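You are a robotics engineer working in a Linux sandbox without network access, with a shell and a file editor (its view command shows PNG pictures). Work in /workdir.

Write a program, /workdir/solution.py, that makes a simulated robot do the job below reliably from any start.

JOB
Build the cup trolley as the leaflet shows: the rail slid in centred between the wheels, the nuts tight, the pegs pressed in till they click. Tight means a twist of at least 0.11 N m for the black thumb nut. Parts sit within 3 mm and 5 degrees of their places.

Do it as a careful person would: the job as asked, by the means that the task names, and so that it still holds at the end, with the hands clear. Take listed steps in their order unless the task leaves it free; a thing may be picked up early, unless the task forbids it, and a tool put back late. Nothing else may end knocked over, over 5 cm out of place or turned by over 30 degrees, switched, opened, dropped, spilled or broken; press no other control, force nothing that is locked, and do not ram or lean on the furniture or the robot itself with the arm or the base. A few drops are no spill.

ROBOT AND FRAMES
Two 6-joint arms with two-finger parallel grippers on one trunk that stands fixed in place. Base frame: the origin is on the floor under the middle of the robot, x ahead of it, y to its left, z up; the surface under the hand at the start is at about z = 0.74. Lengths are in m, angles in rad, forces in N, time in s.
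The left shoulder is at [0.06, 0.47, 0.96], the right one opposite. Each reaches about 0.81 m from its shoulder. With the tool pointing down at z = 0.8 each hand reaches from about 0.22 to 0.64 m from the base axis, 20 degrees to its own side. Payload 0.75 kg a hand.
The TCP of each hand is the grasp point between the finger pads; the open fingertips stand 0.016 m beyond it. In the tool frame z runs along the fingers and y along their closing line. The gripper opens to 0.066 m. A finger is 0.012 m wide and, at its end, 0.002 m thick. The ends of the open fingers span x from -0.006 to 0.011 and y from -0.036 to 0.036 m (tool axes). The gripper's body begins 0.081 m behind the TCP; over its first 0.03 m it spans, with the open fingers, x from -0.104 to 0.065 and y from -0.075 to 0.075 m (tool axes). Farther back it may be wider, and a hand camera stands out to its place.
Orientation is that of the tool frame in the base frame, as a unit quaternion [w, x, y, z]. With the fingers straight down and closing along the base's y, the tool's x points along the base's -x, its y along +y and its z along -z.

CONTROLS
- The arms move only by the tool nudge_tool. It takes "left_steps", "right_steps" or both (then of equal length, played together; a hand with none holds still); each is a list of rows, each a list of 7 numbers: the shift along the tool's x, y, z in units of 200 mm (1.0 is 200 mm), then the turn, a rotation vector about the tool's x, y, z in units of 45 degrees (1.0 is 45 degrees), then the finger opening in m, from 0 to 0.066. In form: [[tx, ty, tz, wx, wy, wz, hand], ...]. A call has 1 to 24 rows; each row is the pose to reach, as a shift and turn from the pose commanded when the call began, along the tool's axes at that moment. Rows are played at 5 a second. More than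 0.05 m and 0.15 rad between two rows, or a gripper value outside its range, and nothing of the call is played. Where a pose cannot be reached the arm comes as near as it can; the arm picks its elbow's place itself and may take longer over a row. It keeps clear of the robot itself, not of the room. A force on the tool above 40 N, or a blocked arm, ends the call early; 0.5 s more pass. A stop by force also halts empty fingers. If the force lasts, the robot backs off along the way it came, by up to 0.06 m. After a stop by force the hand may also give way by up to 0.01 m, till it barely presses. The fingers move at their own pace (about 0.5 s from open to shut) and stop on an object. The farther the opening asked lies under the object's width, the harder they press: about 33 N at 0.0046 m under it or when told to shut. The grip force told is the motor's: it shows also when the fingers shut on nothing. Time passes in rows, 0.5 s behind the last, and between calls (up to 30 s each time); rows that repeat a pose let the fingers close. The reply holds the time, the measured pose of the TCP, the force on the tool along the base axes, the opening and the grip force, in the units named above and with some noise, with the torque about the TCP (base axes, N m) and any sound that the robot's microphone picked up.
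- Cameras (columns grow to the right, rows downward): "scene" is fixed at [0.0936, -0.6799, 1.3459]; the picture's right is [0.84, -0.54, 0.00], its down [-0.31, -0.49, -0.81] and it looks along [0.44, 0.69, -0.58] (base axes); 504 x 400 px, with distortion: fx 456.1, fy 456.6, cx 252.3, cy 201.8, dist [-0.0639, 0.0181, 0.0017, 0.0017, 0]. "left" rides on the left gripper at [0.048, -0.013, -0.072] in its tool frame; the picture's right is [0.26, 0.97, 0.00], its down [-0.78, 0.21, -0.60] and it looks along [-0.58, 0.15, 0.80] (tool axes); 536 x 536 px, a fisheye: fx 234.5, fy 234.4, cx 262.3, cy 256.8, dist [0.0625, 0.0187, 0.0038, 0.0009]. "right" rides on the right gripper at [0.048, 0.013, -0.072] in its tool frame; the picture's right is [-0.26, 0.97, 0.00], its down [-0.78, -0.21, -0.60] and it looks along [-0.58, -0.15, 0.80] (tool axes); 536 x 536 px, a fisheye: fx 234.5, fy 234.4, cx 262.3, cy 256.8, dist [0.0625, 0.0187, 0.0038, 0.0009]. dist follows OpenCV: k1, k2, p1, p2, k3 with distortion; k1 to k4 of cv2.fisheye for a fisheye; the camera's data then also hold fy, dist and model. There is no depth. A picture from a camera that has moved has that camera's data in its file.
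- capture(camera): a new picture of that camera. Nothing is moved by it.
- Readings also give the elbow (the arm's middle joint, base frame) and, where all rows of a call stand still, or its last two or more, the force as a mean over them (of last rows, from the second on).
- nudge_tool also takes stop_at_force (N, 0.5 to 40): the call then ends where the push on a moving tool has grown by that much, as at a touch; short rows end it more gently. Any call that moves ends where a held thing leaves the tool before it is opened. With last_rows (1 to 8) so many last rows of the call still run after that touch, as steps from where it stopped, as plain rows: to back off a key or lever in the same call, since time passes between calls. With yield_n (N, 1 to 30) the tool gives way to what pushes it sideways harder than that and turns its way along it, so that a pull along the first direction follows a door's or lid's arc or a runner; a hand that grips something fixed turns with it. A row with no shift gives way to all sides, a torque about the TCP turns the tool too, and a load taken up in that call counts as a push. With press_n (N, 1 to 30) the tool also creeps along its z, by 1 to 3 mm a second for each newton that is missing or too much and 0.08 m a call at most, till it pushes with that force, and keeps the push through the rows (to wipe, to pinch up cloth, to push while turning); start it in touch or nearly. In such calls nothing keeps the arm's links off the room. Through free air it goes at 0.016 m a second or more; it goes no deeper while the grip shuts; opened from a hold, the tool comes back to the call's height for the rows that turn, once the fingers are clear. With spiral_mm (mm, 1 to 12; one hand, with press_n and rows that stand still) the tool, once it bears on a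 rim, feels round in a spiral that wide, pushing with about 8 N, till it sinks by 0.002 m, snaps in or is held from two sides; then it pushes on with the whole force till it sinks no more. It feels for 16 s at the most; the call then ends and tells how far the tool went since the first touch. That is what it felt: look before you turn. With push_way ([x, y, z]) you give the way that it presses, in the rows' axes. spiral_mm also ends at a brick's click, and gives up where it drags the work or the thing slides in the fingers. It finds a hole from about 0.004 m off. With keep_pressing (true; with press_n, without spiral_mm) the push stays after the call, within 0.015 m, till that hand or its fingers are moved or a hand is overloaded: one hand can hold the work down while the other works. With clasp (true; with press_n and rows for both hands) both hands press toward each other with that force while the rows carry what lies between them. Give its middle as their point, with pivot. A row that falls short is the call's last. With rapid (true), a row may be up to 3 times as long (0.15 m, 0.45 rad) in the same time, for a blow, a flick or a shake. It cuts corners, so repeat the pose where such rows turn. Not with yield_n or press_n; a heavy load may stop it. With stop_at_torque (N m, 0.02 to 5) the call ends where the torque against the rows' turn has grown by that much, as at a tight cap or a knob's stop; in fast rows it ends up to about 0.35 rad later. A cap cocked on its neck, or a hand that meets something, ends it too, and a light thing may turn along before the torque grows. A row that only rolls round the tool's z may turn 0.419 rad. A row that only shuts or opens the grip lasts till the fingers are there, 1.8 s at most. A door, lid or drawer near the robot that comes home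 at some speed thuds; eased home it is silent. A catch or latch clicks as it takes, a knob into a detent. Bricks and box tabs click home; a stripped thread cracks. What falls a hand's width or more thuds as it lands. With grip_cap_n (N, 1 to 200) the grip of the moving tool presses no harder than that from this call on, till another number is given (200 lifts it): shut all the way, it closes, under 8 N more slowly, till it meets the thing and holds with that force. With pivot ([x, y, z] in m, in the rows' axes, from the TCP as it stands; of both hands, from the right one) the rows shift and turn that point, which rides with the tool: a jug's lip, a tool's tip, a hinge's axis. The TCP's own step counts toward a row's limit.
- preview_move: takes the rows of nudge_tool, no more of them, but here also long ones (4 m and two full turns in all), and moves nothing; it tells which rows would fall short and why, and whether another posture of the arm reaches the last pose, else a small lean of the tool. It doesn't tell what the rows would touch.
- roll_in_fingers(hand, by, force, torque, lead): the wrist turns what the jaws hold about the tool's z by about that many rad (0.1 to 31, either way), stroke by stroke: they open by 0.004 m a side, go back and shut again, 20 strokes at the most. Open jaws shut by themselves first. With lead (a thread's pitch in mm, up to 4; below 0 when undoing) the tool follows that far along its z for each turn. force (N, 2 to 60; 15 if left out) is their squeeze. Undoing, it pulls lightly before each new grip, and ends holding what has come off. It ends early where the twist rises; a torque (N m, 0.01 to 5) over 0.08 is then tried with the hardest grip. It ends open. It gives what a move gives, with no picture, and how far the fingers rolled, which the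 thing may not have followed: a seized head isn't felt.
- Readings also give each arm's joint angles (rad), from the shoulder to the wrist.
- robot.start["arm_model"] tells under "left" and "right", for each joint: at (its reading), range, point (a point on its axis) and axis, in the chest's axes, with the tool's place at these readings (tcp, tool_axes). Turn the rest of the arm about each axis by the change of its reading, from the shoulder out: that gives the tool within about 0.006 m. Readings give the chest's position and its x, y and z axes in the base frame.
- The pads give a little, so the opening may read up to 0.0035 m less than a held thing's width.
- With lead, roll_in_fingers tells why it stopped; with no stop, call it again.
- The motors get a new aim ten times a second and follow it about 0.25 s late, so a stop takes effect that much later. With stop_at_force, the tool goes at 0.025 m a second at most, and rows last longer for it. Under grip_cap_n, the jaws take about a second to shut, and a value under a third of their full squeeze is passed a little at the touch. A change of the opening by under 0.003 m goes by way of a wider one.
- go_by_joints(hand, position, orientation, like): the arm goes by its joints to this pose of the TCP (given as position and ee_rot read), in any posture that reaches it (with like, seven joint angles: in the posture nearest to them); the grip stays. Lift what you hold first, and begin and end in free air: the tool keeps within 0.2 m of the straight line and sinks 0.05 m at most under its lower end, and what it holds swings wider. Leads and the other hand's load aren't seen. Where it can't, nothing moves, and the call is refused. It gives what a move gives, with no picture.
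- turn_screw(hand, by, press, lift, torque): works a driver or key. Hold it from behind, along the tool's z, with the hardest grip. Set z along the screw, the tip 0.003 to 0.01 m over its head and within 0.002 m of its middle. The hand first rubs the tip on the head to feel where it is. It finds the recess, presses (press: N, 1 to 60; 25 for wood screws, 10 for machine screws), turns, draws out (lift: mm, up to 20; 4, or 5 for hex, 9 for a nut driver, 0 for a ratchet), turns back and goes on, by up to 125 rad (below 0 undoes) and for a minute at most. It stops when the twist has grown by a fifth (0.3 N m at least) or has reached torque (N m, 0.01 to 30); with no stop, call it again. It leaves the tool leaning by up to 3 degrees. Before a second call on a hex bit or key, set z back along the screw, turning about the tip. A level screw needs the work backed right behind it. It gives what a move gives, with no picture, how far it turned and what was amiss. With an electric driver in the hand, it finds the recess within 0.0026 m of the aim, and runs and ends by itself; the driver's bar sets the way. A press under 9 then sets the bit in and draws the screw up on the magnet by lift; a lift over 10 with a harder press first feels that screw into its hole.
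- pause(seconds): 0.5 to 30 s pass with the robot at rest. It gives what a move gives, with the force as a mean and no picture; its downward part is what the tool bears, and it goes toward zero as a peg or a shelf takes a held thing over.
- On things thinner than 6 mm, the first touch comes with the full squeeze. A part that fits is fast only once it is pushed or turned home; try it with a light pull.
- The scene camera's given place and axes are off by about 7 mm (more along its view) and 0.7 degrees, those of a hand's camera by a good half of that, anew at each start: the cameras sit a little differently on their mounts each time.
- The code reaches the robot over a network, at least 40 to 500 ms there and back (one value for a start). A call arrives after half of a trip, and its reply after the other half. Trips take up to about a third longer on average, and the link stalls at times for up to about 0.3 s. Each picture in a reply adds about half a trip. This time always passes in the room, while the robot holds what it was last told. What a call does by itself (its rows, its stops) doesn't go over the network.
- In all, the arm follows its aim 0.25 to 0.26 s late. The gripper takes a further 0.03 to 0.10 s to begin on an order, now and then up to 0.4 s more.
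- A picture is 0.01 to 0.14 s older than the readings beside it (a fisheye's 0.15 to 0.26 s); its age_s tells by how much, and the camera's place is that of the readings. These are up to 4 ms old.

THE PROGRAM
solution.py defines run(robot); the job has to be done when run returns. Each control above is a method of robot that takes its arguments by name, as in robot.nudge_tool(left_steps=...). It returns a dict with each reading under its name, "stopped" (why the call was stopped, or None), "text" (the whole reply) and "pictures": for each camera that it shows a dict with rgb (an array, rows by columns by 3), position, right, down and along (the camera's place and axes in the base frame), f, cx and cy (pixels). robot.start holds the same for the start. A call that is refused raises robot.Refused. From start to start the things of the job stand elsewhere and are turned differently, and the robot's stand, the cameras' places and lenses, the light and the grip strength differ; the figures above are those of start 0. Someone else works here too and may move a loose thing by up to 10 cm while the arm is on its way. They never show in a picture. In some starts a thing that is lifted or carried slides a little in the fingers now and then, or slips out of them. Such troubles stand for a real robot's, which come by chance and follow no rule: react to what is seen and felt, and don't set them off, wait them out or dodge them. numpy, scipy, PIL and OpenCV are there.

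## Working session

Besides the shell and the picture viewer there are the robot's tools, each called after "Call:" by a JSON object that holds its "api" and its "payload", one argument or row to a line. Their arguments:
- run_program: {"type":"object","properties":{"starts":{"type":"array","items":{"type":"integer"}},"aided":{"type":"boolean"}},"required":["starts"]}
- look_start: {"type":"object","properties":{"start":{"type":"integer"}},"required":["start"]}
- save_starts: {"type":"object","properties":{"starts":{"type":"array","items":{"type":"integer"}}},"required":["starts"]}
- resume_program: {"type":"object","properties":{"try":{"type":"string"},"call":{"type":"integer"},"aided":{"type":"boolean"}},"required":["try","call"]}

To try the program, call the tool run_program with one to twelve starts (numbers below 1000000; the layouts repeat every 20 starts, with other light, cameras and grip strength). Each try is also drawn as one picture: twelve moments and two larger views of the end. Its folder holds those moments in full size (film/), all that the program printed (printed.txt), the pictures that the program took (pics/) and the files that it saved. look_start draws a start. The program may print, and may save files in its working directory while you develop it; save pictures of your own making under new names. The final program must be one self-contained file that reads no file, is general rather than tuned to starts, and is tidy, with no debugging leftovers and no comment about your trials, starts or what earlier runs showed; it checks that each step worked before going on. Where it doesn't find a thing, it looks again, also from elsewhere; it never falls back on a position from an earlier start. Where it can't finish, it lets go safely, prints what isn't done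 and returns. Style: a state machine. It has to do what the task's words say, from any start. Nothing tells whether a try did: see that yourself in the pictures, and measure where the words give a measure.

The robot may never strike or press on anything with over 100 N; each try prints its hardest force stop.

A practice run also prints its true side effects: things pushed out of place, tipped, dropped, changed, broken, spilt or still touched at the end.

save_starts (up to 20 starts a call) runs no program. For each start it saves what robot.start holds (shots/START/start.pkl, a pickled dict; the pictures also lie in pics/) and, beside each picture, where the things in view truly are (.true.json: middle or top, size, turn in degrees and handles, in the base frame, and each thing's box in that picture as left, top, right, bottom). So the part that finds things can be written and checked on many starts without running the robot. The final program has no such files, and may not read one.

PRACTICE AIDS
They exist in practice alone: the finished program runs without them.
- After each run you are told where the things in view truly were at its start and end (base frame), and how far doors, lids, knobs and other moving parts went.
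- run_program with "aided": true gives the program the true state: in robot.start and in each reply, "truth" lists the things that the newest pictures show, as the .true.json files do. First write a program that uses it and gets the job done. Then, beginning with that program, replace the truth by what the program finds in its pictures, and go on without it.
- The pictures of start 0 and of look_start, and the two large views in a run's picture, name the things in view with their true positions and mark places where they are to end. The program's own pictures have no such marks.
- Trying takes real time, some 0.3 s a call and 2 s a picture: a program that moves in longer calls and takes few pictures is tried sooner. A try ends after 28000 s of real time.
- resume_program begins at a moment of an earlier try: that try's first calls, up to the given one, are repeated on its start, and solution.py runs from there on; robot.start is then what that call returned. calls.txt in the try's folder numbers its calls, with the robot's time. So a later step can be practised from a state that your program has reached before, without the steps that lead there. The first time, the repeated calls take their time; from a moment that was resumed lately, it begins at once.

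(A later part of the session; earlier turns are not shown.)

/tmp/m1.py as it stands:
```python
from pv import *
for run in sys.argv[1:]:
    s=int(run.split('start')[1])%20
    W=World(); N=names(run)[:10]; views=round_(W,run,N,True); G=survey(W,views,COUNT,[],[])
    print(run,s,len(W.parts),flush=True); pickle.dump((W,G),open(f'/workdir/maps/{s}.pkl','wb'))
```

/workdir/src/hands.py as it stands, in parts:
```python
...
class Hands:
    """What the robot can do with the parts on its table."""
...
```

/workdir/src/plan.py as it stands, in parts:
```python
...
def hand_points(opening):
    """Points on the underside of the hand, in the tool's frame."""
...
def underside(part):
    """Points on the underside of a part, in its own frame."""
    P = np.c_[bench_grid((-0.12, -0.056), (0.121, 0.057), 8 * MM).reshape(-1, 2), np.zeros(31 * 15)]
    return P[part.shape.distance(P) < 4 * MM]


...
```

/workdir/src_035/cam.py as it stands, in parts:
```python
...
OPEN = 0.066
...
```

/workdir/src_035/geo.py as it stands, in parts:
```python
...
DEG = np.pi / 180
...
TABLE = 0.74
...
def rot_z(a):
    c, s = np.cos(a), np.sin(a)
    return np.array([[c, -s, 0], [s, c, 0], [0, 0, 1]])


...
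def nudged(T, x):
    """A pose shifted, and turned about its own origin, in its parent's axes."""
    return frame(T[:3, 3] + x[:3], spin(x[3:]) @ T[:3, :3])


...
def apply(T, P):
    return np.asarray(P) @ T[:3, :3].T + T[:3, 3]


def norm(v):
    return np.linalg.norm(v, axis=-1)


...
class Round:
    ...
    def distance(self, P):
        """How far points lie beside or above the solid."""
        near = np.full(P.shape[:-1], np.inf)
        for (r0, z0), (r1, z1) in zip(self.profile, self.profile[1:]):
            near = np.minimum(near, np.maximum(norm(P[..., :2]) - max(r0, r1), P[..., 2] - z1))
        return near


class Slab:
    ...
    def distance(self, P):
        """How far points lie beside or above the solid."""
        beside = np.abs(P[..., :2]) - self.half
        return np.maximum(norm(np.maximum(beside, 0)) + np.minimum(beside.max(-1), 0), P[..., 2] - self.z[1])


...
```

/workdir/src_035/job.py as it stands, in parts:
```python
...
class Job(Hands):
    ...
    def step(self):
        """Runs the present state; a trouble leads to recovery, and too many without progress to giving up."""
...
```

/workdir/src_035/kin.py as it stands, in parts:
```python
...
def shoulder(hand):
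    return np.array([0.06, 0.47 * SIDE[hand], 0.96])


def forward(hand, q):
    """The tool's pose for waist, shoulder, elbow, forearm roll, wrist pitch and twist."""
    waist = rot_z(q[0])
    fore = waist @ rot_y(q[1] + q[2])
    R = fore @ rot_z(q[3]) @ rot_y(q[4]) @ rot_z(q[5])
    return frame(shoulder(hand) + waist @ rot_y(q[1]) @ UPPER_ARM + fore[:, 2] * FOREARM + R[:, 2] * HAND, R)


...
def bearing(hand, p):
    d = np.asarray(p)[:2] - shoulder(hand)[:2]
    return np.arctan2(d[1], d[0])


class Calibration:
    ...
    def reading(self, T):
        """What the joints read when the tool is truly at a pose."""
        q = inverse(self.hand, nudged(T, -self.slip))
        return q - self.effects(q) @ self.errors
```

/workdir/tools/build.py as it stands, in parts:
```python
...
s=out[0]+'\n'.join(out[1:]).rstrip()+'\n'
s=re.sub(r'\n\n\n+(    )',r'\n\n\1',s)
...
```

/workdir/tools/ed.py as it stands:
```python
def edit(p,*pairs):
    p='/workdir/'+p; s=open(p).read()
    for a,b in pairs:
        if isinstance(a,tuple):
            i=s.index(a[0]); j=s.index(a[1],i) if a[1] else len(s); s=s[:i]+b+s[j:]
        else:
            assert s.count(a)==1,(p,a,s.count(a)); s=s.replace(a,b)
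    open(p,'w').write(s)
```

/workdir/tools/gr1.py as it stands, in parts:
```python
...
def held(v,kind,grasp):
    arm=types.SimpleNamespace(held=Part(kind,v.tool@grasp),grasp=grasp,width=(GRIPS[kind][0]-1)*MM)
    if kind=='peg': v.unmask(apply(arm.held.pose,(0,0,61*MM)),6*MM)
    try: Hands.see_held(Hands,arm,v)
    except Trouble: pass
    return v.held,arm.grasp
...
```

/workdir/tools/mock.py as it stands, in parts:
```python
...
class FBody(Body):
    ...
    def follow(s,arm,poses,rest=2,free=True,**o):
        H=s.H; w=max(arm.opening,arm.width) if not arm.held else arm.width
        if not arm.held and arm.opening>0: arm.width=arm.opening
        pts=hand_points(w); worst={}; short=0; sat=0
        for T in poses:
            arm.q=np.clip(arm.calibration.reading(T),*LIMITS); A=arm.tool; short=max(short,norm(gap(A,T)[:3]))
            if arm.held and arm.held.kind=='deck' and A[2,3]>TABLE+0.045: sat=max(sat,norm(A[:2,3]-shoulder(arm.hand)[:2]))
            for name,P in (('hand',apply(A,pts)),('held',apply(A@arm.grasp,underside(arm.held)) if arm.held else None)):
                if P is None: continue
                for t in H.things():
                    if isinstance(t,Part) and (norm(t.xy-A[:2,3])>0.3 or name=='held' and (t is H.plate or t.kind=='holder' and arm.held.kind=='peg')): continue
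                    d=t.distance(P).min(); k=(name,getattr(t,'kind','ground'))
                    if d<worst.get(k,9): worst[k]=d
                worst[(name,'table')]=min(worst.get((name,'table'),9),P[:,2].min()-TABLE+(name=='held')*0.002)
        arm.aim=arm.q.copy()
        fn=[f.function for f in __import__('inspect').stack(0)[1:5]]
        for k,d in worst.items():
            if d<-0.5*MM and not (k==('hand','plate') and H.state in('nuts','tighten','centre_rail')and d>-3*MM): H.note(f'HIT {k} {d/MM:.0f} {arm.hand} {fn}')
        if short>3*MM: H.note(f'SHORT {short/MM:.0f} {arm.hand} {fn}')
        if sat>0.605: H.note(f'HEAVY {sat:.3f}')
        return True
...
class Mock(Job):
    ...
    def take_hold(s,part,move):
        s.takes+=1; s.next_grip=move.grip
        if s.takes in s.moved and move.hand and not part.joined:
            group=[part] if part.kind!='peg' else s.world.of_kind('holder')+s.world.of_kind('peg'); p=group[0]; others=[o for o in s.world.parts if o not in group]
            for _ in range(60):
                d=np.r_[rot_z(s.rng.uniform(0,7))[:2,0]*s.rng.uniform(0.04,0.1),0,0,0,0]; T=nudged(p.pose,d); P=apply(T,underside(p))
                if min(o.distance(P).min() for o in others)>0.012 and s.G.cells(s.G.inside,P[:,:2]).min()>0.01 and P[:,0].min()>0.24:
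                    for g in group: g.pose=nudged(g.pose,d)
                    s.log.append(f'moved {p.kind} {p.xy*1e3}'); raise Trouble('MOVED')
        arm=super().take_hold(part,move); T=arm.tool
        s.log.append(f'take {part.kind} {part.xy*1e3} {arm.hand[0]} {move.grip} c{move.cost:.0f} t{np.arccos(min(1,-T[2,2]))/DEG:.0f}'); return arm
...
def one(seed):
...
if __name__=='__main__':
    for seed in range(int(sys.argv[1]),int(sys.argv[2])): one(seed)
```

```bash
cd /workdir && export PYTHONPATH=$PYTHONPATH:/workdir/tools OMP_NUM_THREADS=1 OPENBLAS_NUM_THREADS=1 && (python3 /tmp/m1.py 035_start144 035_start145 | grep start) & (cd /workdir; export PYTHONPATH=$PYTHONPATH:/workdir/tools OMP_NUM_THREADS=1 OPENBLAS_NUM_THREADS=1; python3 /tmp/m1.py 035_start149 035_start141 | grep start); wait
cd /workdir; export PYTHONPATH=$PYTHONPATH:/workdir/tools OMP_NUM_THREADS=1 OPENBLAS_NUM_THREADS=1
python3 - <<'EOF'
from ed import edit
edit('tools/mock.py',
("""            for name,P in (('hand',apply(A,pts))""","""            Q=apply(forward(arm.hand,arm.q),hand_points(OPEN)); worst[('hand','chest')]=min(worst.get(('hand','chest'),9),Q[Q[:,2]<0.825,0].min(initial=9)-0.185)
            for name,P in (('hand',apply(A,pts))"""),
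("P[:,0].min()>0.24","P[:,0].min()>0.21"),
("""    for seed in range(int(sys.argv[1]),int(sys.argv[2])): one(seed)""","""    for seed in range(int(sys.argv[1]),int(sys.argv[2])):
        if __import__('os').path.exists(f'/workdir/maps/{seed%20}.pkl'): one(seed)"""))
EOF
(timeout 500 python3 tools/mock.py 200 211 > mock/c0.txt 2>&1 &) ; timeout 500 python3 tools/mock.py 211 220 > mock/c1.txt 2>&1; cat mock/c0.txt mock/c1.txt | cut -c1-190
```

```text
035_start144 4 20
035_start145 5 20
035_start149 9 20
035_start141 1 20
200 OK takes 23 steps 41 cpu 34
201 OK takes 24 steps 43 cpu 53
202 OK takes 25 steps 48 cpu 43
204 OK takes 24 steps 40 cpu 39
     deck: HEAVY 0.608
205 OK takes 24 steps 45 cpu 46
207 OK takes 25 steps 46 cpu 74
209 OK takes 23 steps 41 cpu 40
210 OK takes 24 steps 44 cpu 55
211 OK takes 23 steps 42 cpu 29
212 OK takes 24 steps 43 cpu 38
213 OK takes 28 steps 50 cpu 63
214 OK takes 24 steps 43 cpu 39
215 OK takes 29 steps 53 cpu 78
     deck: the hand doesn't reach so far
     recover: HIT ('held', 'ground') -3 left ['lift', 'put_aside', 'recover', 'step']
     recover: HEAVY 0.715
     recover: HEAVY 0.696
216 OK takes 21 steps 40 cpu 25
217 OK takes 25 steps 43 cpu 50
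     deck: HEAVY 0.616
218 OK takes 22 steps 39 cpu 31
219 OK takes 27 steps 50 cpu 95
```

```bash
cd /workdir; export PYTHONPATH=$PYTHONPATH:/workdir/tools OMP_NUM_THREADS=1 OPENBLAS_NUM_THREADS=1; cat mock/215.txt; cat > /tmp/d1.py <<'EOF'
import mock
from mock import *
d0=Hands.draw_near
def dn(s,arm):
    xy=arm.held.xy; ex=norm(xy-shoulder(arm.hand)[:2])-0.585
    print('DN',xy*1e3,ex*1e3,arm.q/DEG,file=sys.stderr)
    for a in np.arange(-45,46,15)*DEG:
        way=-ex/np.cos(a)*rot_z(bearing(arm.hand,xy)+a)[:,0]
        print(a/DEG,arm.calibration.reading(nudged(arm.tool,np.r_[way,0,0,0]))/DEG,file=sys.stderr)
    return d0(s,arm)
Hands.draw_near=dn
one(215)
EOF
python3 /tmp/d1.py
```

```text
take spacer [306.7  -7.2] l spacer c0 t0
take pad [373.8 -60.6] r pad c0 t0
take wheel [ 496.  -130.1] r wheel c0 t0
take nut [390.   78.4] l nut c0 t0
take nut [503.7   3. ] r nut c4 t18
take plate [592.8 -78. ] r axle c27 t18
slid [518.9 -48.4] 93 st [370.  20.] 80
take plate [518.9 -48.4] r plate c2 t10
slid [367.6  17.6] 82 st [370.  20.] 80
take spacer [440. 200.] l spacer c3 t0
take spacer [312.4 -94.5] l spacer c5 t18
take spacer [ 555.6 -369.8] r spacer c3 t0
take spacer [ 548.2 -441.4] r spacer c3 t0
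take wheel [ 582.8 -233. ] r wheel c2 t18
take wheel [ 544.5 -305.9] r wheel c4 t18
take wheel [ 380. -360.] r wheel c0 t0
take wheel [ 454.4 -342.7] r wheel c0 t0
take rail [ 359.1 -242.8] r rail c0 t0
moved deck [643.9 193. ]
deck: MOVED
moved deck [715.5 172.1]
deck: MOVED
take deck [715.5 172.1] l deck c14 t48
deck: the hand doesn't reach so far
take deck [540. -40.] r deck c4 t18
take nut [300. 200.] l nut c2 t0
take nut [448.6 135.6] l nut c2 t0
take nut [ 400. -300.] r nut c2 t0
take nut [527.6  73.5] l nut c6 t25
take nut [ 300. -140.] r nut c2 t0
take pad [ 460. -220.] r pad c3 t10
take peg [348.  160.6] l peg c2 t0
take peg [357.9 191. ] l peg c3 t0
take peg [367.8 221.4] l peg c3 t10
215 OK takes 29 steps 53 cpu 82
     deck: the hand doesn't reach so far
     recover: HIT ('held', 'ground') -3 left ['lift', 'put_aside', 'recover', 'step']
     recover: HEAVY 0.715
     recover: HEAVY 0.696DN [715.5 172.1] 135.02000991597907 [-25.4  64.6  51.6   5.4  15.8  -7.3]
-45.0 [  -8.1   44.8   94.4 -119.6   12.2  129.8]
-29.999999999999996 [ -15.3   43.3   98.  -147.9   10.2  153. ]
-14.999999999999998 [ -20.8   42.7   99.3 -171.1    9.7  172.2]
0.0 [ -25.6   42.5   99.6  168.6    9.9 -171.1]
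14.999999999999998 [ -30.4   42.8   99.1  149.6   10.6 -155.5]
29.999999999999996 [ -35.8   43.5   97.5  129.8   12.1 -139.7]
45.0 [ -42.9   45.2   93.5  107.3   15.  -122.1]
DN [540. -40.] 59.4386352108508 [42.2 63.7 41.4 -0.9 57.9  6.9]
-45.0 [48.7 50.1 68.9 -4.2 44.4 15.9]
-29.999999999999996 [46.  49.7 69.8 -3.1 43.7 12.5]
-14.999999999999998 [44.  49.5 70.2 -2.2 43.4  9.9]
0.0 [42.2 49.4 70.4 -1.4 43.3  7.6]
14.999999999999998 [40.5 49.4 70.3 -0.6 43.2  5.4]
29.999999999999996 [38.5 49.5 70.1  0.4 43.4  2.8]
45.0 [35.8 49.9 69.3  1.6 43.7 -0.8]
```

```bash
cd /workdir; export PYTHONPATH=$PYTHONPATH:/workdir/tools OMP_NUM_THREADS=1 OPENBLAS_NUM_THREADS=1; cat > /tmp/d2.py <<'EOF'
import mock
from mock import *
f0=FBody.follow
class Stop(Exception): pass
def follow(s,arm,poses,**o):
    if arm.held and arm.held.kind=='deck' and len(poses)>8 and s.H.state=='deck' and norm(poses[0][:2,3]-poses[-1][:2,3])>0.08:
        H=s.H; txt=''
        for T in poses:
            D=T@arm.grasp; P=apply(D,underside(arm.held)); P[:,2]=TABLE
            under=[p.kind for p in H.world.parts if p.distance(P).min()<0]
            txt+='P' if 'peg' in under else 'h' if 'holder' in under else 'T' if 'plate' in under else 'n' if under else '.'
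        print('deck way',H.seed,txt,'top %.0f'%(max((T@arm.grasp)[2,3]-TABLE for T in poses)*1e3),file=sys.stderr); raise Stop
    return f0(s,arm,poses,**o)
FBody.follow=follow
for seed in map(int,sys.argv[1:]):
    H=Mock(seed); H.seed=seed; H.moved=set(); J.survey=lambda world,views,wanted,trolley,misses:H.G
    with contextlib.redirect_stdout(io.StringIO()), suppress(Stop):
        while H.state!='done': H.step()
EOF
python3 /tmp/d2.py 0 1 2 4 5 7 9 10 & python3 /tmp/d2.py 11 12 13 14 15 16 17 18 19; wait
```

```text
deck way 0 .......nnnnn...TTTTTTT top 105
deck way 11 .......nnnnnnTTTTTT top 105
deck way 12 .......nnnnnnnTTTTT top 105
deck way 1 .......nnnnnhhhTTT top 105
deck way 2 ..........nnnnnnnnTTTTTT top 105
deck way 13 .......TTTTTTTTTTTTThTTTT top 105
deck way 4 .......nnnnnTTTTTTTT top 105
deck way 14 ......nnnnnnnnnnnnnTTTTTTTTTT top 97
deck way 5 .......TTTTTTTTT top 95
deck way 15 ........nnnnnnnnnnnTTTTTTTTTT top 95
deck way 7 ........TTTTTTTTT top 95
deck way 16 ........nnnnnnnTTTTTT top 105
deck way 9 ........nnnnnnnnTTThhhh top 105
deck way 17 .........nnnnnnnnnnhhhhPPPPPPPPPP top 107
deck way 18 ...................nnTThhhhhh top 105
deck way 10 ........nnnnnnnnnnnTTThhhhh top 105
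deck way 19 .........nnnnhnnnhhhTTT top 105
```

```bash
cd /workdir; cat src/cam.py; cat tools/build.py; python3 tools/build.py && head -30 solution.py && awk 'length>135' solution.py | wc -l && grep -n "# " solution.py | grep -v "# ----" ; python3 -m pyflakes solution.py 2>&1 | head
```

```text
from kit import *


# ---------------------------------------------------------------- pictures

SIDE = {"left": 1, "right": -1}
OPEN = 0.066

FINGER_EDGES = MM * np.array([
    [[-0.60, -0.07, 15.64], [-25.41, 6.70, -53.14]], [[9.10, 0.09, 15.52], [-0.60, -0.07, 15.64]],
    [[9.12, 2.57, 14.94], [18.41, 22.00, -31.09]], [[2.95, 1.86, -1.55], [-16.00, 6.98, -54.48]],
    [[2.94, 2.08, -3.18], [11.09, 6.18, -44.78]], [[-18.08, 7.64, -59.06], [-18.10, 7.64, -70.94]]])
FINGER_HULLS = [
    MM * np.array([[-0.6, 0, 15.6], [9.1, 0, 15.6], [9.1, 2.6, 15], [-0.6, 2.6, 15], [20, 25, -38.5],
                   [20, 4.7, -38.5], [-25.4, 6.7, -53], [-25.4, 9, -53], [-23, 7.5, -59], [20, 25, -59]]),
    MM * np.array([[x, y, z] for y in (5.5, 25) for x, z in (
        (20, -38.5), (24.5, -41), (27.5, -45.5), (27.5, -52), (20.5, -71), (-18, -71))])]
SLIDE_HULL = MM * np.array([[x, y, z] for x in (-40, 21) for y in (-60, 60) for z in (-71, -85)])


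def both_fingers(P, opening):
    return [(P + [0, opening / 2, 0]) * [1, s, 1] for s in (-1, 1)]


def nominal_mount(hand):
    """Where a hand's camera is meant to sit in the tool frame."""
    s = -SIDE[hand]
    axes = [[-0.2566 * s, -0.7766, -0.5755], [0.9665, -0.2062 * s, -0.1526 * s], [0, -0.5954, 0.8034]]
    return frame([0.0485, 0.0129 * s, -0.0722], Rotation.from_matrix(axes).as_matrix())


class View:
    """A hand camera's picture, with its fisheye lens and its pose."""

    def __init__(self, picture):
        self.rgb = np.asarray(picture["rgb"])[..., :3].astype(np.float32)
        self.focal = np.array([picture["f"], picture.get("fy", picture["f"])])
        self.centre = np.array([picture["cx"], picture["cy"]])
        self.dist = np.array(picture["dist"], float)
        axes = np.array([picture["right"], picture["down"], picture["along"]]).T
        self.pose = frame(picture["position"], Rotation.from_matrix(axes).as_matrix())
        smooth = cv2.GaussianBlur(self.rgb, (0, 0), 0.6)
        self.slope = [cv2.Scharr(smooth, cv2.CV_32F, *d) / 32 for d in ((1, 0), (0, 1))]
        self.clear = np.ones(self.rgb.shape[:2], np.uint8)

    def lens(self, C):
        """Pixels of points given in the camera's frame."""
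        k, r = self.dist, np.maximum(np.hypot(C[..., 0], C[..., 1]), 1e-12)
        a = np.arctan2(r, C[..., 2])
        b = np.minimum(a * a, 2.5)
        scale = a * (1 + b * (k[0] + b * (k[1] + b * (k[2] + b * k[3])))) / r
        return C[..., :2] * scale[..., None] * self.focal + self.centre

    def pixels(self, P):
        return self.lens(apply(inv(self.pose), P))

    def project(self, seen, P, T):
        """Pixels and normals of edge points, whose frame the camera sees at a given pose."""
        px = self.lens(apply(seen, P))
        along = unit(self.lens(apply(seen, P + 1e-4 * T)) - px)
        return px, np.c_[-along[:, 1], along[:, 0]]

    def pull(self, P, normal):
        """How far pixels move along their normals when points move along the base axes."""
        px = self.pixels(P)
        return np.stack([np.sum((self.pixels(P + d) - px) * normal, 1) for d in 1e-5 * np.eye(3)], 1) / 1e-5

    @staticmethod
    def sample(image, px):
        shape, flat = np.shape(px)[:-1], np.asarray(px, np.float32).reshape(-1, 2)
        padded = np.r_[flat, np.zeros((256 - len(flat) % 256, 2), np.float32)]
        out = cv2.remap(image, padded.reshape(-1, 256, 2), None, cv2.INTER_LINEAR)
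        return out.reshape((-1,) + image.shape[2:])[:len(flat)].reshape(shape + image.shape[2:])

    def shows(self, px):
        return self.sample(self.clear, px) > 0

    def contrast(self, px, normal):
        """How fast the colour changes across an edge."""
        g = self.sample(self.slope[0], px) * normal[..., :1] + self.sample(self.slope[1], px) * normal[..., 1:]
        return np.sqrt(np.mean(g * g, -1))

    def edge_offsets(self, px, normal, reach):
        """How far along its normal each point finds an edge, and how strong that is."""
        s = np.arange(-reach - 0.5, reach + 0.51, 0.5)
        c = self.contrast(px[:, None] + s[:, None] * normal[:, None], normal[:, None])
        peak = (c[:, 1:-1] >= c[:, :-2]) & (c[:, 1:-1] >= c[:, 2:])
        k = 1 + np.argmax(peak * c[:, 1:-1] * np.exp(-(s[1:-1] / reach) ** 2), 1)
        a, b, d = (c[np.arange(len(c)), k + i] for i in (-1, 0, 1))
        return s[k] + np.clip(0.25 * (a - d) / np.minimum(a - 2 * b + d, -1e-6), -0.5, 0.5), b * peak.any(1)

    def on_edges(self, px, normal):
        """How well each point lies on an edge, from 0 to 1."""
        offset, strength = self.edge_offsets(px, normal, 2)
        return ramp(strength, 1.5, 4) * ramp(np.abs(offset), 1.4, 0.7)

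    def mask_hand(self, mount, opening):
        """Marks which pixels look past the hand."""
        clear = np.zeros(self.rgb.shape[:2], np.uint8)
        cv2.circle(clear, tuple(int(c) for c in self.centre), 293, 1, -1)
        for hull in [h for piece in FINGER_HULLS for h in both_fingers(piece, opening)] + [SLIDE_HULL]:
            C = apply(inv(mount), hull)
            C[:, 2] = np.maximum(C[:, 2], MM)
            C = unit(C[cv2.convexHull((C[:, :2] / C[:, 2:]).astype(np.float32), returnPoints=False)[:, 0]])
            rim = np.vstack([segment(p, q, 40)[0] for p, q in zip(C, np.roll(C, -1, 0))])
            cv2.fillPoly(clear, [np.round(self.lens(rim)).astype(np.int32)], 0)
        self.clear = cv2.erode(clear, cv2.getStructuringElement(cv2.MORPH_ELLIPSE, (7, 7)), borderValue=0)

    def unmask(self, p, radius):
        """Marks a ball that stands before the fingers as seen."""
        size = self.focal[0] * radius / norm(p - self.pose[:3, 3])
        cv2.circle(self.clear, tuple(int(round(c)) for c in self.pixels(p)), int(size) + 3, 1, -1)

    def strike_out(self, px):
        """Takes the edges at some pixels out of the picture."""
        keep = np.ones(self.clear.shape, np.float32)
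        for p in np.round(px).astype(int).tolist():
            cv2.circle(keep, p, 2, 0, -1)
        self.slope = [slope * keep[..., None] for slope in self.slope]


def fit_mount(views, nominal):
    """The camera's true place on the hand: of several fits to the outlines of the open fingers, the one that suits both."""
    lines = [segment(p + 0.05 * (q - p), q - 0.15 * (q - p), 6 + int(norm(q - p) / (3 * MM)))
             for edges in both_fingers(FINGER_EDGES, OPEN) for p, q in edges]
    P, T = (np.vstack([line[k] for line in lines]) for k in (0, 1))
    prior = np.diag(1 / np.array([2 * MM, 2 * MM, 4.7 * MM] + [0.25 * DEG] * 3) ** 2)

    def project(x):
        return views[0].project(inv(nominal @ moved(x)), P, T)

    def refined(x):
        for reach in (9, 7, 5, 4, 3, 2, 2, 2):
            px, normal = project(x)
            J = np.array([np.sum((project(x + d)[0] - px) * normal, 1) for d in 1e-5 * np.eye(6)]).T / 1e-5
            H, b = prior.copy(), -prior @ x
            for view in views:
                offset, strength = view.edge_offsets(px, normal, reach)
                w = 3 * np.minimum(strength / 8, 1) ** 2 / (1 + (4 * offset / reach) ** 2) / len(views)
                H, b = H + J.T @ (w[:, None] * J), b + J.T @ (w * offset)
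            x = x + np.linalg.solve(H, b)
        return x

    def support(x):
        return np.mean([view.on_edges(*project(x)) for view in views], 0).reshape(2, -1).mean(1).min()

    def contrasts(shifts):
        px, normal = views[0].lens(apply(inv(nominal), P) - shifts[:, None]), project(np.zeros(6))[1]
        return sum(np.sqrt(view.contrast(px, normal)).sum(1) for view in views)

    side = np.arange(-12, 12.1, 0.75)
    shifts = MM * np.stack(np.meshgrid(side, side, 2 * side), -1).reshape(-1, 3)
    scores, starts = np.concatenate([contrasts(some) for some in np.array_split(shifts, 30)]), [np.zeros(6)]
    for _ in range(12):
        starts.append(np.r_[shifts[scores.argmax()], 0, 0, 0])
        scores[norm(shifts - starts[-1][:3]) < 3 * MM] = 0
    return nominal @ moved(max(map(refined, starts), key=support))
import re,sys,py_compile
MODS='geo kit cam det kin world survey motion plan hands job'.split()
HEAD='''"""Builds the cup trolley as its leaflet shows.

The hand cameras find the parts by colour and outline; the same pictures tell how the soft arms differ from their
readings. A state machine then does the leaflet's steps one part at a time, and checks each before it goes on.
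"""
'''
out=[HEAD]
for m in MODS:
    L=[l for l in open(f'/workdir/src/{m}.py').read().split('\n') if not re.match(r'from (%s) import \*'%'|'.join(MODS),l) and not l.rstrip().endswith('# dev')]
    out.append('\n'.join(L).strip('\n')+'\n\n')
s=out[0]+'\n'.join(out[1:]).rstrip()+'\n'
s=re.sub(r'\n\n\n+(    )',r'\n\n\1',s)
dst=sys.argv[1] if len(sys.argv)>1 else '/workdir/solution.py'
open(dst,'w').write(s); py_compile.compile(dst,doraise=True); print(dst,len(s.split('\n')),'lines, longest',max(map(len,s.split('\n'))))
/workdir/solution.py 2363 lines, longest 138
"""Builds the cup trolley as its leaflet shows.

The hand cameras find the parts by colour and outline; the same pictures tell how the soft arms differ from their
readings. A state machine then does the leaflet's steps one part at a time, and checks each before it goes on.
"""
import gc
from collections import namedtuple
from contextlib import suppress
from functools import partial

import cv2
import numpy as np
from scipy.linalg import block_diag
from scipy.spatial import cKDTree
from scipy.spatial.transform import Rotation

MM = 1e-3
DEG = np.pi / 180
UP = np.array([0.0, 0.0, 1.0])
TABLE = 0.74


# ---------------------------------------------------------------- geometry

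def spin(v):
    return cv2.Rodrigues(np.asarray(v, float))[0]


def turn_of(R):
    return Rotation.from_matrix(R).as_rotvec()
1
438:LOOKS = {  # outline in mm, height of its widest face in mm, turns to try
1087:GIVE = 1e-3 * np.array([3, 5.6, 2.3, 8, 4.5, 70])  # of each joint, in rad for a N m
1088:LAGS = 1e-3 * np.array([  # of each joint, turning forward and backward: unloaded, and by the lean of upper arm, forearm and hand
1285:REACH, UPRIGHT, FARTHEST = 0.592, 0.582, 0.73  # from the shoulder: of the wrist, and of upright and of tilted fingers
1286:CHEST, CHEST_TOP = 0.185, 0.825  # front and top of the beam that carries the arms
1290:GRIPS = {  # in mm: width, room on each side, height of the pinch, its depth in the fingers, lowest place of the tips
1558:LOOKOUTS = [  # x, y to the hand's own side, z, and the tool's tilt and turn in degrees
1561:PLAY = {  # how far a part may have moved in the fingers, in mm and degrees along the tool's axes: as a rule, and after a slip
1585:    # -- moving about
1613:    # -- looking
1703:    # -- picking and putting
1819:    # -- what the steps share
1922:    # -- the states
python3.13: No module named pyflakes
```

```bash
cd /workdir; rm -rf runs/02[0-9]_*/ runs/03[01]_*/*.png; cp -r src src_038; cp solution.py good/cand_038.py; free -m | head -2
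```

```text
               total        used        free      shared  buff/cache   available
Mem:            3984         371        3471          13         383        3612
```

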